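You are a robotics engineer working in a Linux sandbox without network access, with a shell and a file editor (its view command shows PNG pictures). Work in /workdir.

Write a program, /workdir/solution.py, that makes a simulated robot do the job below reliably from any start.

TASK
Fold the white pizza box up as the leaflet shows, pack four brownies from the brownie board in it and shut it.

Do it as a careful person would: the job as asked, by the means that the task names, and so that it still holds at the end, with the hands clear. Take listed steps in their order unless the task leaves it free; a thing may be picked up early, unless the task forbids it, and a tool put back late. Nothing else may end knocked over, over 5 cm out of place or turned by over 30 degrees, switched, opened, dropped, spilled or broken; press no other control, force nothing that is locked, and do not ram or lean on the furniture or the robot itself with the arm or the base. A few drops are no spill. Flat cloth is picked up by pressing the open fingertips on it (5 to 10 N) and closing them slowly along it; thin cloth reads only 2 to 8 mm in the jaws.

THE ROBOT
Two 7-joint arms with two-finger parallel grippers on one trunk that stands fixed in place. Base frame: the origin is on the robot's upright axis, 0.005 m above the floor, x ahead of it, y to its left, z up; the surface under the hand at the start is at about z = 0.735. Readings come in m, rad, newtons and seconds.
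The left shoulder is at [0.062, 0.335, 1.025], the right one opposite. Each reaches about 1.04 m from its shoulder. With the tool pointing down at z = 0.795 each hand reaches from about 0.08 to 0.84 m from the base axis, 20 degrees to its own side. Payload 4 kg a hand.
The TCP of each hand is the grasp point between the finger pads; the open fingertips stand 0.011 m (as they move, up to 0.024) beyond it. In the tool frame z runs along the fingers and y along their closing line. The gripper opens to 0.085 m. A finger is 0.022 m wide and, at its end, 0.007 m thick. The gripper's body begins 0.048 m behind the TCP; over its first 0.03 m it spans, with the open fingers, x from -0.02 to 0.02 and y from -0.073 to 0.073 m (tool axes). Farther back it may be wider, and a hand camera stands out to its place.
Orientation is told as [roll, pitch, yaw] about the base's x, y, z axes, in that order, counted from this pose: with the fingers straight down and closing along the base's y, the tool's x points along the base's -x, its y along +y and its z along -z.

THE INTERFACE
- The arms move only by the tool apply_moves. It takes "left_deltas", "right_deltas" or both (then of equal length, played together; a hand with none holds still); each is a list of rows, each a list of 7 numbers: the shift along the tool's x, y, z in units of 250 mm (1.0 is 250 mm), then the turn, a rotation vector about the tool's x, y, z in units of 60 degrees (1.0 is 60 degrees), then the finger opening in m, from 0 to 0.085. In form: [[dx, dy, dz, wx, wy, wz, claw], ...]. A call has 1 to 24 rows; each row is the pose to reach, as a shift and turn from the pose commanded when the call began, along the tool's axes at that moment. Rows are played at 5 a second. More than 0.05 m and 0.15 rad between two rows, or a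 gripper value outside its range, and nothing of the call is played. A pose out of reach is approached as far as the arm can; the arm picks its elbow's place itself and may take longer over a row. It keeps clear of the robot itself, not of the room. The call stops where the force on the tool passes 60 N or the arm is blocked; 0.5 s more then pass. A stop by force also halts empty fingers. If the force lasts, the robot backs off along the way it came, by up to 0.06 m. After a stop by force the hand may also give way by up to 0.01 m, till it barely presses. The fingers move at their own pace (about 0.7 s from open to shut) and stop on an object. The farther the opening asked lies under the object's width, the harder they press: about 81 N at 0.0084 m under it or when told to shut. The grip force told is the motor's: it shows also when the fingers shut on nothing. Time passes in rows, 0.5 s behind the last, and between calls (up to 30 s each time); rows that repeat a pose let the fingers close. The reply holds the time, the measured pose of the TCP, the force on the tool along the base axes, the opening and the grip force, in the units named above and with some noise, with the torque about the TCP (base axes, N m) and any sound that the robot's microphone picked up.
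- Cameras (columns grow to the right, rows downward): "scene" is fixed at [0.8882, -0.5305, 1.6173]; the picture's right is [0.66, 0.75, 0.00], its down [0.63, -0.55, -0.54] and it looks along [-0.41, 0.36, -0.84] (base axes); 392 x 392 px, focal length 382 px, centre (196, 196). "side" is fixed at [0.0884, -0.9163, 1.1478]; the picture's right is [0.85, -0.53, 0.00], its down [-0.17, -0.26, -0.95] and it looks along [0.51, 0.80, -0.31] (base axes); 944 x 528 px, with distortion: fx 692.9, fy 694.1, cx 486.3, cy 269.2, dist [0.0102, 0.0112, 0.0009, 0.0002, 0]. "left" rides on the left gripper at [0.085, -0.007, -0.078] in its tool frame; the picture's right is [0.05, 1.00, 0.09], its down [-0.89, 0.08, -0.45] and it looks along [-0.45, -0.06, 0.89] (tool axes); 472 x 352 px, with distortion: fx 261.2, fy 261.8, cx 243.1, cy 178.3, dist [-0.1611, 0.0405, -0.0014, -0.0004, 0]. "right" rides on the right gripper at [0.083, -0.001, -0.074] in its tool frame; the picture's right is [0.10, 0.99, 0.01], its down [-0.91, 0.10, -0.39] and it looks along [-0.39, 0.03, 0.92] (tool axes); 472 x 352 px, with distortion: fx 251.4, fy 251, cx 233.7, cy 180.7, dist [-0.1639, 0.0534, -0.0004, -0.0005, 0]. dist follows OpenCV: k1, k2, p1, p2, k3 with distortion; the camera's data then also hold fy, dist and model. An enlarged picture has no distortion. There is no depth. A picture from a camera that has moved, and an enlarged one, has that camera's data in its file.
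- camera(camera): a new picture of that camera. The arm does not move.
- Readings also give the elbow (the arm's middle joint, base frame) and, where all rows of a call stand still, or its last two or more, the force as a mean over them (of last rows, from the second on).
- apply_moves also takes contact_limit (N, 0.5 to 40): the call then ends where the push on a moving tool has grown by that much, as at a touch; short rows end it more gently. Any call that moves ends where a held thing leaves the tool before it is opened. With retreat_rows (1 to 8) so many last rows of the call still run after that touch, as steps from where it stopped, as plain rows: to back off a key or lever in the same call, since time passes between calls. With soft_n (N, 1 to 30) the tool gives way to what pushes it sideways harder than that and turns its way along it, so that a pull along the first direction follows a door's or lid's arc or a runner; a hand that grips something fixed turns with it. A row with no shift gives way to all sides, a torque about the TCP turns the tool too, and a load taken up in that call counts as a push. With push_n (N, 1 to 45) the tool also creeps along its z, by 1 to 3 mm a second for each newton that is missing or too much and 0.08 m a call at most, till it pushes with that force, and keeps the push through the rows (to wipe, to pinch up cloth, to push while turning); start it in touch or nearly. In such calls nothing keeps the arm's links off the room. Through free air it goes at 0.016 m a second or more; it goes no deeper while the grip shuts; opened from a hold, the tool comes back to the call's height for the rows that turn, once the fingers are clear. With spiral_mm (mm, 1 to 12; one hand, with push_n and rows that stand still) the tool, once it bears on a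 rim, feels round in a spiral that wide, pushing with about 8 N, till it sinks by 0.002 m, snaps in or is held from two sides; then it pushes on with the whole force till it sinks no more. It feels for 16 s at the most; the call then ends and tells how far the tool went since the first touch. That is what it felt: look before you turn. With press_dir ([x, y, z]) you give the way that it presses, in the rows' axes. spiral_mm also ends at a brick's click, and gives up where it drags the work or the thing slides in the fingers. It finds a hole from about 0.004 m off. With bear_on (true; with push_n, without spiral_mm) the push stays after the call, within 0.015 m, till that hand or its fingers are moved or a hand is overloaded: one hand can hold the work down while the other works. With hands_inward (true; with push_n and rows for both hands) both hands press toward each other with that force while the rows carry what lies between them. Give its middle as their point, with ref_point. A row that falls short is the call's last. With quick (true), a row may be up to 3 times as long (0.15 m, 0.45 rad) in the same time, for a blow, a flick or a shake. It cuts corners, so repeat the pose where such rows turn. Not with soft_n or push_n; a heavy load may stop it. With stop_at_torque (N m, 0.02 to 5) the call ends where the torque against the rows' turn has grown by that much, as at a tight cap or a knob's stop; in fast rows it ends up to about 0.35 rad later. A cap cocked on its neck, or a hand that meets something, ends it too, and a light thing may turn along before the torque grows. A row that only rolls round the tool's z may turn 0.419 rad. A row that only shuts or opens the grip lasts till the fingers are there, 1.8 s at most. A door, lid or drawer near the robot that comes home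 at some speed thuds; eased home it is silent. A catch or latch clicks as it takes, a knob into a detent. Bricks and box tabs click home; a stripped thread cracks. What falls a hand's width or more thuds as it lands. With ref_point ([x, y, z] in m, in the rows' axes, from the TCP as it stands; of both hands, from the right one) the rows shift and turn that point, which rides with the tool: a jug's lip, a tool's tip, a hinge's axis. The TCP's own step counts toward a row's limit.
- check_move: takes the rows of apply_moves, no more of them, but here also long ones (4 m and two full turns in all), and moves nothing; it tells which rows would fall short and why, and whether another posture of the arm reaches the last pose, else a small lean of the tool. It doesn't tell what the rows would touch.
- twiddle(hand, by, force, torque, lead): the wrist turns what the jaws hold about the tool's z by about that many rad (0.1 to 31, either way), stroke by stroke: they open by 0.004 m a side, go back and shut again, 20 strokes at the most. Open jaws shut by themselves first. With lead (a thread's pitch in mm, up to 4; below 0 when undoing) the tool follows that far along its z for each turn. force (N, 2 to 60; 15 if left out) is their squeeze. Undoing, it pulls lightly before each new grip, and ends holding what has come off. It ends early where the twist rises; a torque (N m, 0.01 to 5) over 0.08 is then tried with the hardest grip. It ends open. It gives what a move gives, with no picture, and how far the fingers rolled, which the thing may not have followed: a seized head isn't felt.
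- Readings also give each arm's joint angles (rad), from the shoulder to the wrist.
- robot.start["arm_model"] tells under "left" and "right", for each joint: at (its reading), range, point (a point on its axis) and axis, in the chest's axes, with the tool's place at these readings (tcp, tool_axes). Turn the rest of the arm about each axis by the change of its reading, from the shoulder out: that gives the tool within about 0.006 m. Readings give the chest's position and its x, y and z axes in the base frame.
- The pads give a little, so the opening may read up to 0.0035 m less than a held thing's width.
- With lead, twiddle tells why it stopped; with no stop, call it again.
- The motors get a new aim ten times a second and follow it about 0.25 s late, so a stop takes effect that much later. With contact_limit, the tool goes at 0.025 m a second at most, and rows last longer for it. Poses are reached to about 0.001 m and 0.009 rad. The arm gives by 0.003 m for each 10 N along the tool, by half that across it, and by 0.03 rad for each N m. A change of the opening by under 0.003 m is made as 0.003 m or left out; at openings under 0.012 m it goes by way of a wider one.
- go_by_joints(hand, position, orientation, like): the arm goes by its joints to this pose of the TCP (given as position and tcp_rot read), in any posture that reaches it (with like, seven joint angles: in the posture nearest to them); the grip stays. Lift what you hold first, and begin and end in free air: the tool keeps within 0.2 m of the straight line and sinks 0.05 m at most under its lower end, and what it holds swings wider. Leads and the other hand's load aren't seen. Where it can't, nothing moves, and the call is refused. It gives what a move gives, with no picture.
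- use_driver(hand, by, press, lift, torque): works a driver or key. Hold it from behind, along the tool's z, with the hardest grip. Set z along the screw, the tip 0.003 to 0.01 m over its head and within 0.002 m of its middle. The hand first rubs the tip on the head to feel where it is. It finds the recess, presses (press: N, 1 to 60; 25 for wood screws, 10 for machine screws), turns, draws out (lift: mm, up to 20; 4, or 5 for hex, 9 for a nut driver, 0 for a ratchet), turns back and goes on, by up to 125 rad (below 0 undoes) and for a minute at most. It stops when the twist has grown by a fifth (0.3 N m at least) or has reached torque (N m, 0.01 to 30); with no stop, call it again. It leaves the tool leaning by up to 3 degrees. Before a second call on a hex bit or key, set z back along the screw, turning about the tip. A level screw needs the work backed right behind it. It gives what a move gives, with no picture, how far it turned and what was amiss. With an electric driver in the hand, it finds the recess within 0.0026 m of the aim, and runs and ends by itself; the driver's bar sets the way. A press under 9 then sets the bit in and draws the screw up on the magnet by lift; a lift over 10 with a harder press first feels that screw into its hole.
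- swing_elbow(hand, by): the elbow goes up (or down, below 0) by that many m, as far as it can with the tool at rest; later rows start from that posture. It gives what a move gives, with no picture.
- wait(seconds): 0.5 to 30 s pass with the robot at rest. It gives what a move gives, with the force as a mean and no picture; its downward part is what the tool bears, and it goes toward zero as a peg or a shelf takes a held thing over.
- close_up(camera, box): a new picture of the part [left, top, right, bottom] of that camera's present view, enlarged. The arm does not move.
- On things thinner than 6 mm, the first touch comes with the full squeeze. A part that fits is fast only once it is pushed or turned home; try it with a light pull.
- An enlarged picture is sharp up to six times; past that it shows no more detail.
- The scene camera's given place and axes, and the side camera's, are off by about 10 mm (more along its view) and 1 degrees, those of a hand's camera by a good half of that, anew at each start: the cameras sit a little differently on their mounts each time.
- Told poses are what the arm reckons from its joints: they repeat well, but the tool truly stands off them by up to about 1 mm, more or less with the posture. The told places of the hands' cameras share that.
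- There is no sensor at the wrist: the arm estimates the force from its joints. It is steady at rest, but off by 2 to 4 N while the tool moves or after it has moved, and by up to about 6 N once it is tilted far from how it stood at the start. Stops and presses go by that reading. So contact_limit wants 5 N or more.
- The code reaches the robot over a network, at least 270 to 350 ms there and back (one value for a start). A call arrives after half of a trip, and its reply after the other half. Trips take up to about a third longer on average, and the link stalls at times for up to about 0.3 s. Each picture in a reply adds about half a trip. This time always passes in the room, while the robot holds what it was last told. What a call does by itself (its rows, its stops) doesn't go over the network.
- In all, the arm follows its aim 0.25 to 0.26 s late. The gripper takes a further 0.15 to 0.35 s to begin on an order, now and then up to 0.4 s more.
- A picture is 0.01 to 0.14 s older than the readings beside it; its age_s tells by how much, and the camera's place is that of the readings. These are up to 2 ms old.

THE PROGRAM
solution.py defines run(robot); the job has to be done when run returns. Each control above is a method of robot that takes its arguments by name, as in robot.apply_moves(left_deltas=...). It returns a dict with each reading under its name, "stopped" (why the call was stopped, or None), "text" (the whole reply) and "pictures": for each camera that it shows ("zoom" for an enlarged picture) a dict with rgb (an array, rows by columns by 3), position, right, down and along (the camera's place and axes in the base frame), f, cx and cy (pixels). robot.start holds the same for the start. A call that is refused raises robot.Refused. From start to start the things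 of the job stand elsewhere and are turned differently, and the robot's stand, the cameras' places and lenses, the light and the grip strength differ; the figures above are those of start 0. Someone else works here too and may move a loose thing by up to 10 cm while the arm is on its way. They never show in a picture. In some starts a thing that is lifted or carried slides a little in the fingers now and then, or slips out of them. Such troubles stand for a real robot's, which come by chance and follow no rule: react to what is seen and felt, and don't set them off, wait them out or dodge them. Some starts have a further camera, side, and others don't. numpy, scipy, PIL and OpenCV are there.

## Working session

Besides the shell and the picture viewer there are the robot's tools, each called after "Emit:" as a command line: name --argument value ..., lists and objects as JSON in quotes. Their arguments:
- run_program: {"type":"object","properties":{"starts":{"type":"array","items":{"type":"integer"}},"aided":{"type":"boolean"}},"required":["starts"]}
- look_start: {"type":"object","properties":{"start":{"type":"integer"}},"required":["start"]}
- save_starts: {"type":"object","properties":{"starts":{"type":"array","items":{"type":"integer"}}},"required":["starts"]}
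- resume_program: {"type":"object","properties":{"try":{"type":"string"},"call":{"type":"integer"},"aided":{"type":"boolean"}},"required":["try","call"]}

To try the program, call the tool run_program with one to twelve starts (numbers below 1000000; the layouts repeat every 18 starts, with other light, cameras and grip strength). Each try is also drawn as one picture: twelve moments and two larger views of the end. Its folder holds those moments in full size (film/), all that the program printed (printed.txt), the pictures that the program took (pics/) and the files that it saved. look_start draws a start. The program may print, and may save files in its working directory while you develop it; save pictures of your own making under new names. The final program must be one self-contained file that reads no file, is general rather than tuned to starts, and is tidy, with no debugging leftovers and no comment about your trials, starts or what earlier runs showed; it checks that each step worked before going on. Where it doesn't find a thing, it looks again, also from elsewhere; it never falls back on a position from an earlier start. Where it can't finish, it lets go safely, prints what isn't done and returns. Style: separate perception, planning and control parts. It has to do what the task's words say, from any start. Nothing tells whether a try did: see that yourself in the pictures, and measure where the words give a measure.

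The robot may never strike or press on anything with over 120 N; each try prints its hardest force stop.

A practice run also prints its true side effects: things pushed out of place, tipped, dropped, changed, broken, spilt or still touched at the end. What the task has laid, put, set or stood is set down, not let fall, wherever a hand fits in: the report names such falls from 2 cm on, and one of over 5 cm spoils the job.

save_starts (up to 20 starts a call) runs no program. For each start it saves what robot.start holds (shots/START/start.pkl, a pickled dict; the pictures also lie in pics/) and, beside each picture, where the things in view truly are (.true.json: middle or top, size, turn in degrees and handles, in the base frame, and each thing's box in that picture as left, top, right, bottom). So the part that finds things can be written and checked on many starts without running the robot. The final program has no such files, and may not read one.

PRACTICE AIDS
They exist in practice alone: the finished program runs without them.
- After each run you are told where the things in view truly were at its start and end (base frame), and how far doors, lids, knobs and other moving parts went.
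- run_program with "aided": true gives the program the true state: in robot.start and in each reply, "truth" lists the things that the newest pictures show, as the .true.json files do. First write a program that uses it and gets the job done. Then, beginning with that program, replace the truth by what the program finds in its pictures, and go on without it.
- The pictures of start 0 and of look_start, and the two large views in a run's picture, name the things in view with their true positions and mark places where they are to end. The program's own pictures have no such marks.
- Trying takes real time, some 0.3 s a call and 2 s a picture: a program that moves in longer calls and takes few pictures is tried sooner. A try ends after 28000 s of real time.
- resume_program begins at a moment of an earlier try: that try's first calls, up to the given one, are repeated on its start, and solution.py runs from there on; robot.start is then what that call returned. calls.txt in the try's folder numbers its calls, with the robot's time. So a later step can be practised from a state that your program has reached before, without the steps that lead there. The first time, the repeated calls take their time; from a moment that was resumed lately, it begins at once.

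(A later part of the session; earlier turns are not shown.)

View /workdir/pics/m.png

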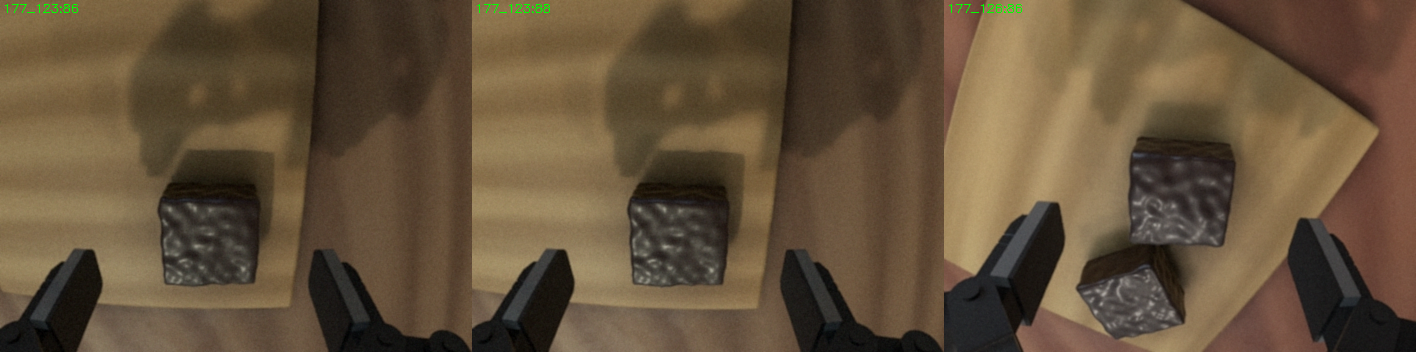

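Emit:
resume_program --try "177_start120" --call 175 --aided true

```text
start 120: the program ran to its end; ended at 425 s after 18 calls; force stops 1, the hardest at 61 N; side effects: treat box is still touched; treat box front is still touched; treat box inner is still touched; treat box right side is still touched; picture: runs/178_start120/film.png
truly, at the start (base frame, m): white pizza box middle [0.452, 0.145, 0.75], turned -70.0 degrees; brownie middle [0.512, -0.245, 0.773], turned -44.0 degrees; white pizza box inside top [0.453, 0.146, 0.752], turned -70.0 degrees; brownie middle [0.548, -0.108, 0.773], turned -62.0 degrees; brownie middle [0.475, -0.09, 0.773], turned 179.0 degrees; brownie middle [0.422, -0.172, 0.773], turned -33.0 degrees; white pizza box back wall middle [0.544, 0.179, 0.75], turned to -0.0 degrees (shut 90.0, open 0.0); white pizza box left back ear middle [0.507, 0.28, 0.75], turned to 0.0 degrees (shut 90.0, open 0.0); white pizza box right back ear middle [0.58, 0.077, 0.75], turned to 0.0 degrees (shut 90.0, open 0.0); white pizza box lid middle [0.632, 0.21, 0.75], turned to 0.0 degrees (shut 90.0, open 0.0); white pizza box left side middle [0.415, 0.247, 0.75], turned to 0.0 degrees (shut 90.0, open 0.0); brownie board middle [0.499, -0.161, 0.755], turned 73.0 degrees; white pizza box right side middle [0.488, 0.044, 0.75], turned to 0.0 degrees (shut 90.0, open 0.0); white pizza box left lid wing middle [0.601, 0.304, 0.75], turned to 0.0 degrees (shut 90.0, open 0.0); white pizza box right lid wing middle [0.668, 0.119, 0.75], turned to 0.0 degrees (shut 90.0, open 0.0); white pizza box front wall middle [0.359, 0.112, 0.75], turned to -0.0 degrees (shut 90.0, open 0.0)
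truly, at the end (base frame, m): white pizza box middle [0.508, 0.18, 0.75], turned -94.0 degrees; brownie middle [0.512, -0.245, 0.773], turned -44.0 degrees; white pizza box inside top [0.509, 0.18, 0.752], turned -94.0 degrees; brownie middle [0.548, -0.108, 0.773], turned -62.0 degrees; brownie middle [0.475, -0.09, 0.773], turned 179.0 degrees; brownie middle [0.422, -0.172, 0.773], turned -33.0 degrees; white pizza box wall top middle [0.435, 0.185, 0.795], turned to 65.0 degrees (shut 90.0, open 0.0); white pizza box inner wall middle [0.438, 0.184, 0.775], turned to 114.8 degrees (shut 90.0, open 0.0); white pizza box front wall middle [0.431, 0.185, 0.772], turned to 90.3 degrees (shut 90.0, open 0.0); white pizza box back wall middle [0.606, 0.173, 0.75], turned to 0.0 degrees (shut 90.0, open 0.0); white pizza box left back ear middle [0.584, 0.238, 0.773], turned to 92.7 degrees (shut 90.0, open 0.0); white pizza box left front ear middle [0.439, 0.245, 0.773], turned to 89.7 degrees (shut 90.0, open 0.0); white pizza box right front ear middle [0.43, 0.125, 0.773], turned to 89.7 degrees (shut 90.0, open 0.0); white pizza box right back ear middle [0.575, 0.112, 0.773], turned to 92.6 degrees (shut 90.0, open 0.0); white pizza box left side middle [0.514, 0.267, 0.772], turned to 87.9 degrees (shut 90.0, open 0.0); white pizza box right side middle [0.502, 0.093, 0.772], turned to 88.2 degrees (shut 90.0, open 0.0)
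truly, parts that move: white pizza box back wall turns from 90 (shut) to 0 (open) degrees: -0 at the start, -0.1 to -0 on the way, 0 at the end; white pizza box left back ear turns from 90 (shut) to 0 (open) degrees: 0 at the start, -12.7 to 171.9 on the way, 92.7 at the end; white pizza box right back ear turns from 90 (shut) to 0 (open) degrees: 0 at the start, -17.3 to 172 on the way, 92.6 at the end; white pizza box lid turns from 90 (shut) to 0 (open) degrees: 0 at the start, 0 to 0 on the way, -0 at the end; white pizza box left side turns from 90 (shut) to 0 (open) degrees: 0 at the start, 0 to 140.4 on the way, 87.9 at the end; white pizza box right side turns from 90 (shut) to 0 (open) degrees: 0 at the start, 0 to 142.2 on the way, 88.2 at the end; white pizza box left lid wing turns from 90 (shut) to 0 (open) degrees: 0 at the start, 0 to 0 on the way, 0 at the end; white pizza box right lid wing turns from 90 (shut) to 0 (open) degrees: 0 at the start, 0 to 0 on the way, 0 at the end
e(2.4 -0.1 -0.5 0.3) [ 1.7  1.6 11.2] 90.4/65.0/114.9 tab(-5.98 3.31) w9.1 F(7,-6) 
24 4 z30 g72 90.5/61.1/118.4 tab(-6.09 3.69) w9.1 F(5,2) 
24 14 z32 g2 89.0/60.4/106.9 tab(-15.24 5.15) w14.8 F(0,-3) 
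24 8.7 z32 g9 90.6/60.7/118.7 tab(-6.15 3.72) w9.1 F(2,2) 
24 14 z32 g0 89.1/60.8/107.2 tab(-14.75 4.96) w14.4 F(1,1) 
24 9.9 z31 g2 90.3/61.8/116.1 tab(-7.35 3.66) w10.1 F(1,2) 
24 14 z31 g1 89.4/61.6/109.1 tab(-12.78 4.40) w13.7 F(-1,2) 
24 9.6 z31 g2 90.2/62.3/115.3 tab(-7.60 3.63) w10.1 F(0,1) 
24 14 z31 g0 89.5/62.8/109.6 tab(-11.57 4.06) w14.1 F(0,2) 
24 9.0 z31 g1 90.1/63.4/114.2 tab(-7.65 3.54) w10.1 F(1,1) 
24 14 z31 g1 89.5/63.6/109.0 tab(-11.46 3.96) w14.1 F(2,2) 
24 9.3 z30 g33 90.3/64.3/115.4 tab(-6.10 3.39) w9.1 F(-1,0) 
15 9.3 z30 g32 90.4/64.2/115.5 tab(-6.10 3.39) w9.1 F(7,21) 
8 9.3 z30 g31 90.3/64.2/115.6 tab(-6.02 3.40) w9.1 F(8,32) 
2 9.3 z30 g33 90.3/64.2/115.5 tab(-6.09 3.40) w9.1 F(10,41) 
-3 9.3 z30 g32 90.3/64.5/115.3 tab(-6.03 3.37) w9.1 F(11,49) 
FAILED an arm was stopped: stopped in row 3 (right hand): the force on the tool passed its limit at 61 N (the readings are from after the stop); the commanded pose is now the measured one
```

```bash
cd /workdir; wc -l dev/src/*; cat dev/build.sh; cat dev/src/4_job.py
```

```text
  180 dev/src/0_geometry.py
  326 dev/src/1_perception.py
  202 dev/src/1b_things.py
  129 dev/src/2a_planning.py
  320 dev/src/2b_folds.py
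  171 dev/src/2c_places.py
  134 dev/src/3_control.py
  438 dev/src/4_job.py
 1900 total
#!/bin/bash
cd /workdir; cat $(ls dev/src/*.py | LC_ALL=C sort) "$@" > solution.py; python3 -m py_compile solution.py; rm -rf __pycache__

# -------------------------------------------------------------------------- the job

HOLDING_FORCE, SEATING_FORCE = 36.0, 43.0
STATION_PLAY = 25.0
SEARCH_AREA = ((250, -300), (800, 500))

# How far the jaws close into a brownie, at first and at most. A long stroke into it would
# dent it, so they go in by the shortest step that they make when asked for a nudge.
FIRST_SQUEEZE, MOST_SQUEEZE = 3.2, 11.0
NUDGE, JAW_STEP = 2.15, 2.75


class Job:
    def __init__(self, robot):
        self.arms = Arms(robot)
        self.box = self.table = self.station = None
        self.views = []
        self.marks = dict(FLAT_PARTS)
        self.headroom = {"left": 110, "right": 110}
        self.survey_shifts = itertools.cycle([(0, 0, 0), (-30, -90, 30), (30, 60, 30)])
        self.brownie_sizes, self.blocked_grasps = [], []
        self.squeeze = FIRST_SQUEEZE

    # Looking

    def survey(self):
        """Finds the blank, corrects the cameras' mounts by it and maps the table."""
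        arms, views, shift = self.arms, [], next(self.survey_shifts)
        for hand in HANDS:
            arms.mounts[hand][:] = 0
            arms.unwind(hand, survey_poses(hand, shift)[1])
        for left, right in zip(*(survey_poses(hand, shift) for hand in HANDS)):
            arms.travel(left=left, right=right)
            views += [arms.look(hand) for hand in HANDS]
        rough, _ = search_shape(views, FLAT_BLANK, *SEARCH_AREA, 740, range(-180, 180, 3))
        self.box, agreement = fit_shape(views, FLAT_BLANK, rough, (20, 12, 6, 3), 10, True)
        if agreement < 0.4:
            raise Failure("the flat box isn't found")
        for hand in HANDS:
            for height, swing, lean in ((170, 80, 0), (260, 0, 25), (170, -80, 0)):
                arms.travel(**{hand: hover_pose(hand, self.box.at((0, 40, 0)), height, swing, lean),
                               OTHER[hand]: rest_pose(OTHER[hand])})
                views.append(arms.look(hand))
        self.box, agreement = fit_shape(views, FLAT_BLANK, self.box, (12, 6, 3), 10, True)
        if agreement < 0.75:
            raise Failure("the pictures of the flat box don't agree")
        self.feel_table()
        table = Table(views, self.box)
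        table.board = self.find_board(views[2:6], table)
        self.table = table
        self.locate()

    def find_board(self, views, table):
        """Looks straight down on the brownies that these pictures show, and fits the board under them."""
        brownies = [brownie for view in views for brownie in loose_brownies(view, table, self.box, 230)]
        if brownies:
            views = views + [self.look_down_on(np.median([brownie.place.origin for brownie in brownies], axis=0))]
            brownies = loose_brownies(views[-1], table, self.box, 180)
        if len(brownies) < 4:
            raise Failure("the brownies aren't found")
        return fit_board(views, table, brownies)

    def feel_table(self):
        pose = self.box.hand(0, 0, CARD, -60 - self.box.yaw)
        self.approach(left=pose, right=rest_pose("right"))
        self.arms.press("left", pose, 14)
        self.box = self.box.sub(0, 0, self.box.local(self.arms.pose("left").tips)[2] - CARD + PAD_GIVE)

    def locate(self):
        """Finds the box anew by the edges that are still where the blank has them, or by its rim."""
        shape = edges(*self.marks.values())
        most_turn, middle = (180, 70) if "lid" in self.marks else (42, 45)
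        for height in (230, 280, 250, 230):
            self.approach(**lookout_poses(self.box.at((0, middle, 0)), height))
            self.views = [self.arms.look(hand) for hand in HANDS]
            place, agreement = fit_shape(self.views, shape, self.box, (12, 6, 3))
            if agreement > 0.55:
                self.box = place
                return
            x, y, z = self.box.origin
            rough, _ = search_shape(self.views, shape, (x - 150, y - 150), (x + 150, y + 150), z,
                                    self.box.yaw + np.arange(-most_turn, most_turn + 1, 3))
            place, agreement = fit_shape(self.views, shape, rough, (12, 6, 3))
            if agreement > 0.4:
                self.box = place
        raise Failure("the box isn't found again")

    def box_in_place(self):
        views = [self.arms.look(hand) for hand in HANDS]
        return share_seen(views, edges(*self.marks.values()), self.box, 4) > 0.3

    # Common moves

    def clear(self, *hands):
        for hand in hands:
            self.arms.rise(hand, self.box.origin[2] + self.headroom[hand])

    def approach(self, **goals):
        """Brings hands over these poses, high enough to pass over the box."""
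        self.clear(*goals)
        heights = {hand: self.box.local(goal.tips)[2] for hand, goal in goals.items()}
        self.arms.travel(**{hand: goal.shifted(UP * max(self.headroom[hand] - heights[hand], 0))
                            for hand, goal in goals.items()})

    def get_ready(self, work):
        holding = pressing_pose(self.box, *best_stance(self.table, self.box, work))
        self.approach(**{work.hand: work.parts[0](self.box)[0].poses[0], OTHER[work.hand]: holding})
        return holding

    def begin(self, work):
        """One hand holds the box down, the other is ready over its first pose."""
        holding = self.get_ready(work)
        if not self.box_in_place():
            self.locate()
            holding = self.get_ready(work)
        self.arms.press(OTHER[work.hand], holding, HOLDING_FORCE)

    def do(self, work, pinches=()):
        """Does a work and looks at the box. The parts numbered in `pinches` have to end with card in the fingers."""
        self.begin(work)
        for number, part in enumerate(work.parts):
            self.arms.play(work.hand, part(self.box))
            if number in pinches:
                self.expect_width(work.hand, CARD)
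        self.clear(work.hand)
        self.locate()

    def pinches(self, hand, width):
        return -1.7 < self.arms.pose(hand).opening - width < 2.5

    def expect_width(self, hand, width):
        if not self.pinches(hand, width):
            raise Failure("the card isn't between the fingers as it should be")

    def slide_to_station(self):
        """Slides the box to where the next folds need it, unless it is there."""
        if self.station is None or apart(self.box, self.station.place) < STATION_PLAY:
            return
        goal, outline, grips = self.station
        grip, places = sliding_way(self.table, grips, outline, self.box, goal)
        hand = grip.hand
        self.approach(**{hand: grip.pose(self.box, 26), OTHER[hand]: rest_pose(OTHER[hand])})
        self.arms.move(**{hand: [grip.pose(self.box, 26)]})
        self.arms.move(**{hand: [grip.pose(self.box)] * 4})
        self.expect_width(hand, grip.thickness)
        self.arms.move(20, **{hand: [grip.pose(place, lift=1) for place in places] + [grip.pose(goal)]})
        self.arms.move(**{hand: [grip.pose(goal, 26)] * 4})
        self.box = goal
        self.locate()
        if apart(self.box, goal) > STATION_PLAY:
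            raise Failure("the box hasn't come along")

    def let_go(self):
        """Opens the fingers a little and lifts both hands off the work, the one that holds it down last."""
        for hand in sorted(HANDS, key=lambda hand: self.arms.force(hand)[2]):
            pose = self.arms.pose(hand)
            self.arms.move(**{hand: [pose.opened(min(pose.opening + 14, 85) if pose.opening > 1 else 0)] * 3})
            if self.box is not None:
                self.clear(hand)

    def attempt(self, step, *details, tries=5):
        """Does a step, and does it again from a fresh look if it fails."""
        for number in range(tries):
            try:
                if number:
                    self.let_go()
                if number and self.table is not None:
                    self.locate()
                self.slide_to_station()
                return step(*details)
            except Failure as failure:
                if number == tries - 1:
                    raise
                print("Trying again: %s." % failure)

    # The leaflet's steps

    def find_things(self):
        self.attempt(self.survey)

    def raise_side(self, sides):
        """Raises the handiest of these side walls, and leaves only that one in the list."""
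        side, work = best_side(self.table, self.box, sides)
        sides[:] = [side]
        self.marks.pop(side, None)
        self.do(work)
        if side_angle(self.views, self.box, side) < 65:
            raise Failure("a side wall doesn't stand")
        return side

    def raise_sides(self):
        first = self.attempt(self.raise_side, list(BOTH))
        works = [side_work(-first, near_hand(-first), 90), ears_work(-1), ears_work(1), FRONT_WORK]
        goal = best_place(self.table, works, BLANK_OUTLINE, range(-115, -70, 10))
        self.station = Station(goal, BLANK_OUTLINE, side_grips(first))
        self.attempt(self.raise_side, [-first])

    def fold_ears_of(self, side):
        self.do(ears_work(side))
        if min(ear_contrast(self.views, self.box, side, end) for end in BOTH) < 0.18:
            raise Failure("an ear isn't folded in")

    def fold_ears(self):
        for side in BOTH:
            self.attempt(self.fold_ears_of, side)

    def see_front(self):
        self.approach(right=front_frame(self.box).hand(85, 0, 110, -90))
        return front_angles(self.views + [self.arms.look("right")], self.box)

    def lift_front(self):
        self.do(FRONT_WORK._replace(parts=[front_lift_strokes]))
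        if on_inner_wall(*self.see_front(), INNER_WALL)[1] < 28:
            raise Failure("the front's edge doesn't stay up")

    def roll_front(self):
        rolling = partial(front_roll_strokes, start=self.see_front())
        self.begin(FRONT_WORK._replace(parts=[rolling]))
        self.arms.play("right", rolling(self.box))

    def pinch_front(self):
        self.begin(FRONT_WORK._replace(parts=[front_pinch_strokes]))
        self.arms.play("right", front_pinch_strokes(self.box))

    def seat_tabs(self):
        """From the front held between the fingers, works its tabs over their slots and presses them home."""
        for _ in range(3):
            hand = self.arms.pose("right")
            if 3 * CARD + 0.9 < hand.opening < 8 * CARD:
                self.arms.play("right", front_rock_strokes(self.box, self.box.local(hand.tips)[2]))
        self.expect_width("right", 3 * CARD)
        self.arms.play("right", front_seat_strokes(self.box))
        for level in (-8, -13):
            if self.arms.heard.count("click") < 2 or self.arms.force("right")[2] < SEATING_FORCE:
                self.arms.move(4, right=[along_front(self.box, level)] * 2)
        self.arms.play("right", front_release_strokes(self.box))

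    def front_stands(self):
        return share_seen(self.views, FRONT_RIM, self.box, 5) > 0.75

    def lock_front(self):
        if self.front_stands():
            self.pinch_front()
        else:
            self.arms.heard = ""
            self.roll_front()
        self.seat_tabs()
        self.clear("right")
        self.locate()
        if "click" not in self.arms.heard:
            raise Failure("the tabs haven't clicked in")

    def fold_front(self):
        del self.marks["front"]
        self.attempt(self.lift_front)
        self.attempt(self.lock_front)
        self.marks.update(TRAY_PARTS)

    def see_lid(self):
        return lid_angles(self.views, self.box)

    def lift_lid(self):
        self.do(lid_work() if self.marks.pop("lid", None) else lid_work(self.see_lid()), [0])
        if self.see_lid().slope < 64:
            raise Failure("the lid doesn't stand")

    def raise_lid(self):
        works = [lid_work(), wing_work(-1), wing_work(1), FLAP_WORK, PACKING_WORK, SHUTTING_WORK]
        goal = best_place(self.table, works, TRAY_OUTLINE, range(-40, 25, 10))
        self.station = Station(goal, TRAY_OUTLINE, TRAY_GRIPS)
        self.headroom["left"] = 225
        self.attempt(self.lift_lid)

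    def fold_wing(self, side):
        creased = self.see_lid().wings[side] > 48
        self.do(wing_work(side, creased), [] if creased else [0])
        if self.see_lid().wings[side] < 83:
            raise Failure("a wing of the lid isn't square to it")

    def fold_flap(self):
        self.do(FLAP_WORK, [0])
        if self.see_lid().flap < 28:
            raise Failure("the lid's flap isn't creased")

    def fold_lid_flaps(self):
        for side in BOTH:
            self.attempt(self.fold_wing, side)
        self.attempt(self.fold_flap)

    # The brownies

    def look_down_on(self, spot):
        self.approach(right=overhead_pose(spot), left=rest_pose("left"))
        return self.arms.look("right")

    def see_tray(self):
        self.locate()
        self.slide_to_station()
        return TrayView(self.look_down_on(self.box.origin), self.box)

    def seek_brownies(self, wanted):
        """The brownies outside the box: those on the board and, if it is short of them, those round about."""
        found = []
        for spot in search_spots(self.table.board.place.origin, self.box.origin):
            if len(found) < wanted:
                found += [brownie for brownie in loose_brownies(self.look_down_on(spot), self.table, self.box)
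                          if all(apart(brownie.place, other.place, 0) > 35 for other in found)]
        self.brownie_sizes += [brownie.size for brownie in found]
        return found

    def close_in(self, brownie):
        """Hovers right over a brownie and gives its place as seen from there."""
        place = brownie.place
        for _ in range(3):
            aim, hover = place, brownie_pose(place, RIM, 85)
            self.approach(right=hover)
            self.arms.move(20, right=[hover])
            view = self.arms.look("right")
            seen = fit_block([view], aim.origin, BROWNIE_HEIGHT, BROWNIE_SIZES, 14)
            place = Frame(seen.place.origin, aim.yaw + wrap(seen.place.yaw - aim.yaw, 90))
            if covers_place(view, place) and apart(place, aim, 25) < 10:
                return place
        raise Failure("the brownie isn't where it was")

    def take(self, place, size):
        """Closes the fingers on a soft brownie, no farther than it needs; gives their opening."""
        def astride(opening):
            return brownie_pose(place, 0, opening)

        self.arms.move(right=[brownie_pose(place, RIM, size + 15)] * 3)
        if self.arms.move(12, touch=8, right=[astride(size + 15)]):
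            self.blocked_grasps.append(place)
            raise Failure("a finger meets something beside the brownie")
        self.arms.move(right=[astride(size + 4)])
        opening = size + 0.4 - (self.squeeze + 0.4) % JAW_STEP
        for _ in range(8):
            self.arms.move(right=[astride(opening)])
            self.arms.wait(0.5)
            width = self.arms.pose("right").opening
            if size - width > self.squeeze - JAW_STEP / 2:
                return width
            opening = width - NUDGE - (0.3 if width - opening > 1.5 else 0)
        raise Failure("the fingers don't close on the brownie")

    def grip_harder(self, by):
        self.squeeze = min(self.squeeze + by, MOST_SQUEEZE)

    def lift(self, place, opening):
        """Lifts a brownie a little and watches it; one that creeps out of the fingers is set down again."""
        before = self.arms.look("right")
        self.arms.move(5, right=[brownie_pose(place, LIFT, opening)] * 20)
        slip = slip_between(before, self.arms.look("right"), place)
        if slip > 2.5:
            self.grip_harder(0.5 + 0.8 * slip / LIFT)
            self.arms.move(5, right=[brownie_pose(place, 0, opening)])
            raise Failure("the brownie slips in the fingers")

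    def expect_held(self):
        if self.arms.grip_force("right", 1) < 0.9 and self.arms.grip_force("right", 5) < 0.3:
            self.grip_harder(0.6)
            raise Failure("the brownie has left the fingers")

    def pack_one(self, brownie, berth, others):
        place = self.close_in(brownie)
        size = np.median(self.brownie_sizes) + 2.2
        raised = grip_raise(self.table, Block(place, size))
        place, box = place.sub(0, 0, raised), self.box.sub(0, 0, raised)
        obstacles = [(tray_block(box), RIM), (self.table.board, BOARD_HEIGHT + raised)]
        obstacles += [(other, BROWNIE_HEIGHT + raised) for other in all_but(others, brownie)]
        opening = self.take(place, size)
        self.lift(place, opening)
        self.arms.move(25, right=carrying_way(self.arms.commanded["right"], box, berth, obstacles))
        self.expect_held()
        self.arms.play("right", laying_strokes(self.box, berth, opening))
        self.arms.move(right=[self.arms.commanded["right"].opened(size + 6)] * 3)
        self.clear("right")

    def pack(self):
        empty = tray = self.attempt(self.see_tray)
        for _ in range(22):
            free = [berth for berth in BERTHS if not tray.holds(berth, empty)]
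            if not free:
                return
            packed = [Block(self.box.sub(*berth, CARD), np.mean(BROWNIE_SIZES))
                      for berth in BERTHS if berth not in free]
            astray = [brownie for brownie in tray.brownies(empty)
                      if all(beyond_block(other, brownie.place.origin) > 12 for other in packed)]
            try:
                loose = self.seek_brownies(len(free))
                choice, others = astray if astray and len(loose) < len(free) else loose, packed + astray + loose
                if not choice:
                    raise Failure("no brownie is found")
                self.pack_one(best_grasp(self.table, self.box, choice, others, self.blocked_grasps), free[0], others)
            except Failure as failure:
                print("Trying again: %s." % failure)
                self.let_go()
            tray = self.attempt(self.see_tray)
        raise Failure("not all four brownies are in the box")

    # The lid

    def is_shut(self):
        """An open lid hides the back rim from in front, and one that is ajar the front rim from behind."""
        if share_seen([self.look_down_on(self.box.origin)], BACK_RIM, self.box, 5) < 0.6:
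            return False
        self.arms.travel(left=self.box.hand(0, 70, 150, 90, 85, 15, 90), right=rest_pose("right"))
        return share_seen([self.arms.look("left")], FRONT_RIM, self.box, 5) > 0.6

    def lay_lid(self):
        turns = shutting_turns(self.box)
        self.approach(**{hand: stroke.poses[0] for hand, stroke in turns[:2]})
        for hand, stroke in turns:
            self.arms.play(hand, [stroke])
        self.locate()
        if not self.is_shut():
            raise Failure("the lid isn't shut")

    def shut(self):
        self.attempt(self.lay_lid, tries=2)
        self.approach(**{hand: rest_pose(hand) for hand in HANDS})


def run(robot):
    job = Job(robot)
    steps = [("finding the box and the brownies", job.find_things), ("raising the side walls", job.raise_sides),
             ("folding the ears in", job.fold_ears), ("locking the front wall", job.fold_front),
             ("raising the lid", job.raise_lid), ("folding the lid's flaps", job.fold_lid_flaps),
             ("packing the brownies", job.pack), ("shutting the box", job.shut)]
    try:
        while steps:
            steps[0][1]()
            del steps[0]
        print("The box is folded, packed and shut.")
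    except (Failure, robot.Refused) as failure:
        print("Stopped: %s. Not done: %s." % (failure, ", ".join(name for name, _ in steps)))
        with contextlib.suppress(Failure, robot.Refused):
            job.let_go()
```

```bash
cd /workdir; cat dev/src/2b_folds.py; cat dev/src/3_control.py
```

```text
# The folds. A flap's frame lies on its crease, with x pointing outward along the flat flap.

def pressing_pose(box, x, y, camera, lean, toward):
    """Shut fingers, their lowest corner on the box's floor."""
    corner = 11 * abs(cosd(camera - toward)) + 7 * abs(sind(camera - toward))
    return box.hand(x, y, CARD + corner * sind(lean), camera, 0, lean, toward)


def side_strokes(box, side, camera):
    """A pad lifts the side wall by its edge, gets under that and folds it far over, so that it springs back upright."""
    flap = box.sub(side * SIDE_X, 0, yaw=outward(side))
    beyond, bite, radius = SIDE + 8, SIDE - 22, 0.7 * SIDE

    def pad(x, z):
        return flap.hand(x, 0, z + 0.7, camera - outward(side), 60, 6, 0, pad=0)

    over = [pad(radius * cosd(a) + 1.5 * sind(a), 1.5 + radius * sind(a) - 1.5 * cosd(a))
            for a in np.linspace(90, 155, 5)]
    return [Stroke([pad(beyond, 70), pad(beyond, 8)]),
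            Stroke([pad(beyond, -3), pad(bite, -3), pad(bite, -3)], 5),
            Stroke([pad(bite, 10), pad(bite - 4, 22)], 2),
            Stroke([pad(beyond, 22), pad(beyond, -1), pad(beyond, -1)], 10),
            Stroke([pad(bite + 4, -1), pad(bite, 8), pad(bite - 4, 21)], 4),
            Stroke(over, 9, dwell=6),
            Stroke(over[-2::-1] + [pad(0.5 * SIDE, radius + 5), pad(0.5 * SIDE, 80)], 15)]


def ear_strokes(box, side, end):
    """Shut fingers fold an ear far in, from where it springs back square, or to lean on the front wall."""
    slope, far = 77, 170 if end > 0 else 140

    def behind(angle, up=16):
        thick = 1.5 + 11 * abs(sind(angle)) + 7 * abs(cosd(angle))
        along, inward = 36 * cosd(angle) + thick * sind(angle), 36 * sind(angle) - thick * cosd(angle)
        return box.hand(side * (SIDE_X + up * cosd(slope) - inward * sind(slope)), end * (EAR_Y + along),
                        1.5 + up * sind(slope) + inward * cosd(slope) / 2, 90, 0, 12, outward(side))

    return [Stroke([behind(-20, 70), behind(-20)]),
            Stroke([behind(a) for a in np.linspace(0, 90, 7)], 10),
            Stroke([behind(a) for a in np.linspace(90, far, 7)] + [behind(far)] * 3, 10),
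            Stroke([behind(a) for a in np.linspace(far, 90, 4)] + [behind(90, 80)], 15)]


def upright_strokes(box, side):
    """Pushes a side wall back upright after its ears were folded."""
    flap = box.sub(side * SIDE_X, 0, yaw=outward(side))

    def tips(x, z):
        return flap.hand(x, 0, z, 90 - outward(side))

    return [Stroke([tips(30, 85), tips(30, 30)]), Stroke([tips(7, 30), tips(7, 30), tips(25, 30)], 8),
            Stroke([tips(30, 90)])]


def behind_edge(wall, bend, overlap):
    """Where an upright finger ends that touches the inner wall from behind."""
    (edge_x, edge_z), (x, z) = (on_inner_wall(wall, bend, INNER_WALL - short) for short in (0, overlap))
    return (x, z) if x > edge_x else (edge_x, edge_z - overlap)


def front_lift_strokes(box):
    """A pad lifts the front's free edge and breaks its creases, that of the inner wall the more."""
    flap, length = front_frame(box), WALL + INNER_WALL

    def pad(x, z, lean=7):
        return flap.hand(x, 0, z + 0.7, -90, 50, lean, 0, pad=0)

    def on_edge(wall, bend, bite, lean):
        x, z = behind_edge(wall, bend, 3.5)
        return pad(x - bite, z, lean)

    way = [(3, 4, 10, 7), (6, 11, 10, 7), (9, 22, 9, 7), (13, 36, 7, 2), (19, 52, 5, -4), (28, 70, 3, -10),
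           (34, 82, 3, -12)]
    return [Stroke([pad(length + 8, 90), pad(length + 8, 8)]),
            Stroke([pad(length + 8, -3), pad(length - 10, -3), pad(length - 10, -3)], 5),
            Stroke([pad(length - 11, 15), pad(length - 10, 5), pad(length + 3, 4), pad(length + 3, -1),
                    pad(length - 10, -1)], 4),
            Stroke([on_edge(*stage) for stage in way], 8),
            Stroke([pad(35, 75, -5), pad(80, 75, 0), pad(80, 110, 0)], 20)]


def front_roll_strokes(box, start=(12, 36)):
    """Stands the front up from these angles; then one pad backs it and the other rolls its inner wall over the ears."""
    def inner_pad(x, z, opening=0, lean=0):
        return front_frame(box).hand(x, 0, z, -90, opening, lean, 0, pad=180)

    def shut_behind(wall, bend, gap, overlap):
        x, z = behind_edge(wall, bend, overlap)
        return inner_pad(x + 7 + gap, z)

    def astride(inner, outer):
        span = np.subtract(outer, inner)
        return inner_pad(*inner, np.linalg.norm(span), -heading(span))

    if start[1] < 75:
        ready = shut_behind(*start, 16, 12)
        way = [shut_behind(start[0] + share * (79 - start[0]), bend, -2, overlap)
               for share, bend, overlap in ((0.25, 65, 11), (0.45, 74, 11), (0.7, 83, 9), (1, 89, 7.5))]
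        strokes = [Stroke([ready.shifted(55 * UP)] * 4 + [ready], 20),
                   Stroke([shut_behind(*start, -4, 12)] + way, 7),
                   Stroke([inner_pad(-25, 53, opening) for opening in [*range(4, 49, 4), 48]])]
    else:
        # A front that has been rolled and has sprung back already hangs over the ears.
        x, z = WALL * cosd(start[0]) + 13, WALL * sind(start[0])
        ready = astride((x - 38, z + 19), (x, z))
        strokes = [Stroke([ready.shifted(55 * UP)] * 4 + [ready], 15)]
    strokes += [Stroke([astride((-25, 52), (21, 38))], 7),
                Stroke([astride((-25, 52), (11, 38))] * 3 + [astride((-34, 51), (2, 37))], 4)]
    if start[0] > 35:
        # A front that has stood before may have jammed on ears that it dragged inward; easing off frees them.
        strokes += [Stroke([astride((-32, 61), (1, 37))] + [astride((-29, 67), (1, 37))] * 2, 4),
                    Stroke([astride((-32, 60), (2, 37)), astride((-34, 51), (2, 37))], 4)]
    strokes.append(Stroke([astride((-34, 42), (3, 35))], 4))
    # An open fingertip curls if it is dragged, so it keeps to one spot of the card till that is steep.
    for angle, radius in ((15, 27.5), (30, 28), (45, 29), (56, 30), (63, 33), (63, 37)):
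        x, z = -6.5 - radius * cosd(angle) - 1.5 * sind(angle), 42 - radius * sind(angle)
        strokes.append(Stroke([astride((x, z), (4, min(z, 33)))] * 2, 5))
    # Leaning outward lifts the tabs over the floor.
    return strokes + [Stroke([inner_pad(2 - opening, 8, opening, lean)] * 3, 5)
                      for opening, lean in ((25, 0), (22, 1), (18, 3), (14, 5), (10, 7), (6, 0))]


def front_pinch_strokes(box):
    """Takes the standing front between the fingers again."""
    def astride(z, opening):
        return front_frame(box).hand(-3, 0, z, -90, opening)

    return [Stroke([astride(80, 50), astride(8, 50)], 15), Stroke([astride(8, 6)] * 3)]


def front_rock_strokes(box, height):
    """Pulls a little and rocks the squeezing fingers, which walks tabs on that stick on the floor."""
    return [Stroke([front_frame(box).hand(-3, 0, height + 4, -90, 4, lean, 0)] * 2, 5) for lean in (0, 6, 12, 0)]


def along_front(box, z, lean=62, x=-1.5, opening=14):
    """The inner pad on the inner wall, and the hand lying over along the front."""
    return front_frame(box).hand(x, -lean / 3, z, -90, opening, lean, 90, pad=180)


def front_seat_strokes(box):
    """The fingers keep the tabs over their slots, while the palm presses on the top of the front."""
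    return [Stroke([along_front(box, 9, 0, -3)] * 3 + [along_front(box, 17, 31, -3), along_front(box, 25, 62, -3)]),
            Stroke([along_front(box, 21, 62, -3)] + [along_front(box, 21, 62, -5, 4)] * 4, 4),
            Stroke([along_front(box, 0, 62, -5, 4)] * 2, 4),
            Stroke([along_front(box, -3)] * 4, 4)]


def front_release_strokes(box):
    return [Stroke([along_front(box, 25)] * 2 + [along_front(box, 25, 62, -14, 22)] * 3, 10),
            Stroke([along_front(box, 75, 0, -14, 22)], 20)]


def lid_lift_strokes(box, lid=Lid(0, 0, 0, {})):
    """A pad lifts the lid by its edge from how it lies till it stands, and the fingers take hold of it."""
    flap, length = box.sub(0, END_Y, yaw=90), LID + FLAP
    bite = length - 7 - np.clip(0.8 * (lid.flap - 10), 0, 38)

    def pad(x, z, lean=7):
        return flap.hand(x, 0, z + 0.8, -90, 44, lean, 0, pad=0)

    def on_lid(wall, slope, along=bite):
        wall = max(wall, lid.wall)
        return WALL * cosd(wall) + along * cosd(slope), WALL * sind(wall) + along * sind(slope) - 1

    x, z = on_lid(0, lid.slope)
    beyond, below = on_lid(0, lid.slope, length)[0] + 8 + lid.slope / 4, max(z - 9, -3)
    way = [(2, 5), (4, 12), (5, 22), (4, 35), (2, 50), (2, 62), (3, 75), (6, 90, bite - 3)]
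    standing = lid_frame(box, max(8, lid.wall), 90)
    return [Stroke([pad(beyond, below + 93), pad(beyond, below + 11)]),
            Stroke([pad(beyond, below), pad(x, below), pad(x, below)], 5),
            *(Stroke([pad(*on_lid(*stage))], 10 + stage[1] / 10) for stage in way if stage[1] > lid.slope),
            Stroke([pad(*on_lid(8, 90, 132), 4), pad(*on_lid(8, 89, 125), 0)], 20),
            Stroke([standing.hand(0, 1.5 - gap / 2, 125, 0, gap) for gap in (30, 20, 10)]
                   + [standing.hand(0, 0, 125, 0, 1)] * 4)]


def back_wall_strokes(box):
    """Pulls the held lid forward till the back wall stands, and lets both spring back."""
    def holding(wall, slope, opening=1, up=125):
        return lid_frame(box, wall, slope).hand(0, 0, up, 0, opening)

    return [Stroke([holding(25, 90), holding(45, 90), holding(60, 93)], 10),
            Stroke([holding(75, 97), holding(92, 100)], 10),
            Stroke([holding(70, 88), holding(50, 80)] + [holding(50, 80, 40)] * 4, 20),
            Stroke([holding(45, 70, 40), holding(45, 70, 40, 200)], 20)]


LID_AT_REST = (38.5, 72)


def wing_pinch(box, side, angle, opening, up=105):
    wing = lid_frame(box, *LID_AT_REST).sub(side * WING_X, 0, yaw=-side * angle)
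    return wing.hand(side * 28, 0, up, 0, opening, 15, outward(side))


def wing_grasp_strokes(box, side):
    return [Stroke([box.hand(side * 112, 160, 215, 0, 50)] + [wing_pinch(box, side, 0, 50, up) for up in (138, 105)]),
            Stroke([wing_pinch(box, side, 0, 1)] * 2)]


def wing_turn_strokes(box, side):
    """Turns the held wing in as far as the fingers fit, and lets it go."""
    def turning(start, end, count):
        return [wing_pinch(box, side, angle, 1) for angle in np.linspace(start, end, count)]

    return [Stroke(turning(0, 60, 9)), Stroke(turning(60, 125, 9)),
            Stroke(turning(125, 60, 5) + [wing_pinch(box, side, 60, 25)] * 2 + [wing_pinch(box, side, 60, 25, 200)])]


def across_wing(box, side, out, front, up=116, back=1.5, opening=None, lean=25, away=0):
    """One pad behind the lid near a wing's crease, the other by `out` and `front` from it, on the wing."""
    span = np.array([out / cosd(lean), front])
    width = np.linalg.norm(span)
    axes = turn("y", side * lean) @ turn("z", side * np.degrees(np.arctan2(*span)))
    pivot = lid_frame(box, LID_AT_REST[0] + 8, 90).sub(side * (WING_X - 20 + away), back, up, axes=axes)
    return pivot.hand(side * 11, -width / 2, 0, 0, width if opening is None else opening)


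def wing_flatten_strokes(box, side):
    """Squeezes a wing flat against the lid, from where it springs back square."""
    def across(*place, **more):
        return across_wing(box, side, *place, **more)

    def folding(start, end, count):
        return [across(20 + 26 * cosd(a) + 1.5 * sind(a), 1.5 + 26 * sind(a) - 1.5 * cosd(a))
                for a in np.linspace(start, end, count)]

    return [Stroke([across(50, 35, up, 58, lean=0, away=55) for up in (170, 116)]
                   + [across(50, 35, 116, 58), across(50, 35), across(46, 24), across(46, 24)]),
            Stroke(folding(55, 100, 7)), Stroke(folding(100, 140, 6)),
            Stroke([across(0, 14), across(0, 8), across(0, 7, opening=3)])]


def wing_release_strokes(box, side):
    return [Stroke([across_wing(box, side, 0, 7, opening=50), across_wing(box, side, 15, 60, back=45),
                    across_wing(box, side, 15, 60, 190, 60, lean=0, away=10)])]


def flap_pinch(box, share, angle, opening, up=12):
    """On the lid's flap, with the lid laid back by a share of the way that keeps the hand upright."""
    wall, slope = np.array(LID_AT_REST) * (1 - share) + np.array([28, 50]) * share
    return lid_frame(box, wall, slope).sub(-40, 0, LID, axes=turn("x", angle)).hand(0, 0, up, 0, opening)


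def flap_grasp_strokes(box):
    return [Stroke([flap_pinch(box, 0, 0, 50, 60), flap_pinch(box, 0, 0, 50)]), Stroke([flap_pinch(box, 0, 0, 1)] * 2)]


def flap_turn_strokes(box):
    """Creases the flap only so far that its spring later holds the lid shut."""
    return [Stroke([flap_pinch(box, t, 100 * t, 1) for t in np.linspace(0, 1, 11)]),
            Stroke([flap_pinch(box, t, 50 + 50 * t, 1) for t in np.linspace(1, 0, 6)]),
            Stroke([flap_pinch(box, 0, 50, 30)] * 2 + [flap_pinch(box, 0, 50, 30, 60)])]


BERTHS = [(-35, 37), (35, 37), (-35, -23), (35, -23)]
GRIP_HEIGHT, LIFT = 4.0, 10.0


def brownie_pose(place, height, opening):
    """The fingers astride a brownie's place, closing along its x."""
    return place.hand(0, 2, GRIP_HEIGHT + height, 90, opening, 8, -90)


def carrying_way(start, box, berth, obstacles):
    """To above the berth, just high enough over the table and the obstacles, given as blocks with their heights."""
    def lifted(pose):
        tops = [block.place.origin[2] + height - max(beyond_block(block, pose.tips) - 50, 0)
                for block, height in obstacles]
        return pose.shifted(UP * (max(box.origin[2], *tops) + LIFT + GRIP_HEIGHT - pose.tips[2]))

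    goal = brownie_pose(box.sub(*berth), LIFT, start.opening)
    return [lifted(pose) for pose in [start] + divided(start, free_way("right", start, goal), 15)]


def laying_strokes(box, berth, opening):
    place = box.sub(*berth, CARD)
    return [Stroke([brownie_pose(place, height, opening) for height in (RIM, 12)], 20),
            Stroke([brownie_pose(place, 0.5, opening)], 5)]


def shutting_turns(box):
    """Strokes of both hands in turn: the left backs the back wall and leads the lid, the right tucks its flap in."""
    ajar = 156

    def front(y, z, lean):
        return box.hand(0, y - 7 * cosd(lean), z - 7 * sind(lean), 0, 0, lean, -90)

    def back(y, z, lean):
        return box.hand(0, y + 7 * cosd(lean), z - 7 * sind(lean), 0, 0, lean, 90)

    def astride_hinge(slope, away=0):
        return box.hand(0, 79 + away, 35 + away / 2, 0, 65, 189 - slope, 90, pad=90)

    def on_lid(opening, lean):
        return box.hand(0, 24.5, 70.5, 0, opening, lean, 90, pad=-90)

    def on_flap(slope, bend, gap=1.5):
        angle = slope + bend
        return front(END_Y + 1.5 + LID * cosd(slope) + 24 * cosd(angle) + gap * sind(angle),
                     WALL + 1.5 + LID * sind(slope) + 24 * sind(angle) - gap * cosd(angle), 27)

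    return [("left", Stroke([back(250, 220, 0), back(230, 44, 3)])),
            ("right", Stroke([front(-100, 90, 45), front(-100, 32, 50), front(-79, 32, 50)])),
            # The wall comes up before the lid comes over, or the wings would catch on the ears.
            ("left", Stroke([back(171, 44, 14), back(132, 46, 22), back(110, 48, 28), back(90, 56, 30),
                             back(70, 59, 30)], 8)),
            ("left", Stroke([back(63, 54.5, 22), on_lid(0, 20)], 6)),
            ("left", Stroke([on_lid(opening, 20) for opening in range(5, 86, 5)] + [on_lid(85, 20)] * 2
                            + [on_lid(opening, 33) for opening in (85, 80, 75, 70)] + [astride_hinge(ajar)] * 3)),
            ("right", Stroke([front(-125, 36, 50), front(-125, 115, 30), on_flap(ajar, 48, 20)], 20)),
            ("right", Stroke([on_flap(ajar, bend) for bend in (48, 62, 76, 90, 104, 117)], 4)),
            ("right", Stroke([on_flap(162, 117), on_flap(167, 115)], 4)),
            ("left", Stroke([astride_hinge(174)], 3)),
            ("right", Stroke([front(-75, 58, 30), front(-75, 85, 30), front(-42, 85, 30)], 15)),
            ("right", Stroke([front(-42, 45, 30)], 5)),
            ("left", Stroke([astride_hinge(174, 25)], 15)),
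            ("right", Stroke([front(-42, 110, 30), front(-100, 130, 45)]))]

# -------------------------------------------------------------------------- control

ELBOW_UP = [0, 0.5, 0, 1.6, 0, 1, 0]
MOST_GIVE = 32.0    # an arm that is held farther off its aim counts as blocked


class Arms:
    """Moves the hands through poses in the base frame, and takes pictures."""

    def __init__(self, robot):
        self.robot, self.reply = robot, robot.start
        self.commanded = {hand: self.pose(hand) for hand in HANDS}
        self.wanted = dict(self.commanded)
        self.mounts = {hand: np.zeros(6) for hand in HANDS}
        self.heard = ""

    def pose(self, hand):
        axes = Rotation.from_euler("xyz", self.reply[hand + "_tcp_rot"]).as_matrix() @ TOOL_DOWN
        opening = float(np.clip(self.reply[hand + "_width"] * 1000, 0, 85))
        return Pose(np.array(self.reply[hand + "_position"]) * 1000, axes, opening)

    def force(self, hand):
        return np.array(self.reply[hand + "_ft_force"])

    def grip_force(self, hand, readings):
        """The mean of several readings, since a light grip is hardly above their noise."""
        forces = [self.reply[hand + "_grip_force"]]
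        while len(forces) < readings:
            self.wait(0.5)
            forces.append(self.reply[hand + "_grip_force"])
        return np.mean(forces)

    def look(self, camera):
        picture = self.robot.camera(camera=camera)["pictures"][camera]
        return View(camera, picture, self.mounts[camera], {hand: self.pose(hand) for hand in HANDS})

    def wait(self, seconds):
        self.reply = self.robot.wait(seconds=seconds)

    def rows(self, hand, poses):
        start = self.commanded[hand]
        return [[*((pose.tcp - start.tcp) @ start.axes / 250),
                 *(Rotation.from_matrix(start.axes.T @ pose.axes).as_rotvec() / np.radians(60)),
                 float(pose.opening) / 1000] for pose in poses]

    def move(self, step=40, touch=None, **ways):
        """Leads the hands through their poses, `step` at most in a row.

        With `touch`, ends at a push of that many newtons and tells whether there was one.
        """
        paths = {hand: divided(self.commanded[hand], way, step) for hand, way in ways.items()}
        options = {"contact_limit": touch} if touch else {}
        for _ in range(max(map(len, paths.values())) + 8):
            for hand in HANDS:
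                if hand not in paths and self.wanted[hand] is not self.commanded[hand]:
                    paths[hand] = [self.wanted[hand]]
            paths = {hand: divided(self.commanded[hand], path, 45) for hand, path in paths.items()}
            count = max(map(len, paths.values()))
            paths = {hand: path + path[-1:] * (count - len(path)) for hand, path in paths.items()}
            played = self.send({hand: path[:24] for hand, path in paths.items()}, options)
            if self.reply["stopped"] and "left the tool" not in self.reply["text"]:
                self.wanted.update({hand: self.commanded[hand] for hand in (ways if touch else HANDS)})
                if touch:
                    return True
                raise Failure("an arm was stopped: %s" % self.reply["stopped"])
            if played >= count:
                return False
            paths = {hand: path[played:] for hand, path in paths.items()}
        raise Failure("an arm keeps stopping")

    def send(self, paths, options):
        """Plays one call, keeps track of the commanded poses and tells how many rows are behind."""
        self.reply = self.robot.apply_moves(
            **{hand + "_deltas": self.rows(hand, path) for hand, path in paths.items()}, **options)
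        self.heard += self.reply.get("heard") or ""
        stop = re.search(r"stopped in row (\d+)", self.reply["text"])
        shortfalls = re.findall(r"(left|right) hand out of reach.*?row (\d+)", self.reply["text"])
        played = min([len(path) for path in paths.values()] + [int(row) for _, row in shortfalls])
        for hand, path in paths.items():
            self.commanded[hand] = self.wanted[hand] = path[played - 1]
        if stop or self.reply["stopped"]:
            self.commanded = {hand: self.pose(hand).opened(self.wanted[hand].opening) for hand in HANDS}
            return (int(stop.group(1)) if stop else played) - 1
        for hand, _ in shortfalls:
            aim = self.wanted[hand]
            self.commanded[hand] = self.wanted[hand] = self.pose(hand).opened(aim.opening)
            if len(divided(self.commanded[hand], [aim], 15, 0.2)) > 1:
                raise Failure("the %s hand can't reach its place" % hand)
        return played + bool(shortfalls)

    def play(self, hand, strokes):
        for stroke in strokes:
            self.move(stroke.step, **{hand: stroke.poses})
            if stroke.dwell:
                self.wait(stroke.dwell)

    def travel(self, **goals):
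        """Through free air, the wrists turning the way round that their joints allow."""
        self.move(**{hand: free_way(hand, self.commanded[hand], goal) for hand, goal in goals.items()})

    def rise(self, hand, level):
        """Eases any push, then goes straight up till the fingertips are at this level."""
        pose = self.commanded[hand]._replace(tcp=self.pose(hand).tcp)
        if pose.tips[2] < level - 3:
            self.move(25, **{hand: [pose, pose, pose.shifted(UP * (level - pose.tips[2]))]})

    def press(self, hand, pose, force):
        """Pushes straight down on what lies under the fingertips in this pose."""
        self.move(**{hand: [pose.shifted(6 * UP)]})
        unloaded = self.force(hand)
        missing, give = 0.6 * force * UP, np.zeros(3)
        for _ in range(4):
            give += arm_give(hand, pose) @ missing
            give *= min(1, MOST_GIVE / np.linalg.norm(give))
            self.move(5, **{hand: [pose.shifted(-give)]})
            missing = force * UP - (self.force(hand) - unloaded)
            if np.linalg.norm(missing) < 3.5:
                break
        if missing[2] > 0.6 * force:
            raise Failure("the %s hand finds nothing to press on" % hand)

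    def unwind(self, hand, goal):
        """Goes to a pose in free air with the elbow up and the wrist in the middle of its range."""
        try:
            self.reply = self.robot.go_by_joints(
                hand=hand, position=list(goal.tcp / 1000), like=ELBOW_UP,
                orientation=list(Rotation.from_matrix(goal.axes @ TOOL_DOWN).as_euler("xyz")))
        except self.robot.Refused:
            self.travel(**{hand: goal})
            return
        reached = self.pose(hand) if self.reply["stopped"] else goal
        self.commanded[hand] = self.wanted[hand] = reached.opened(self.wanted[hand].opening)
```

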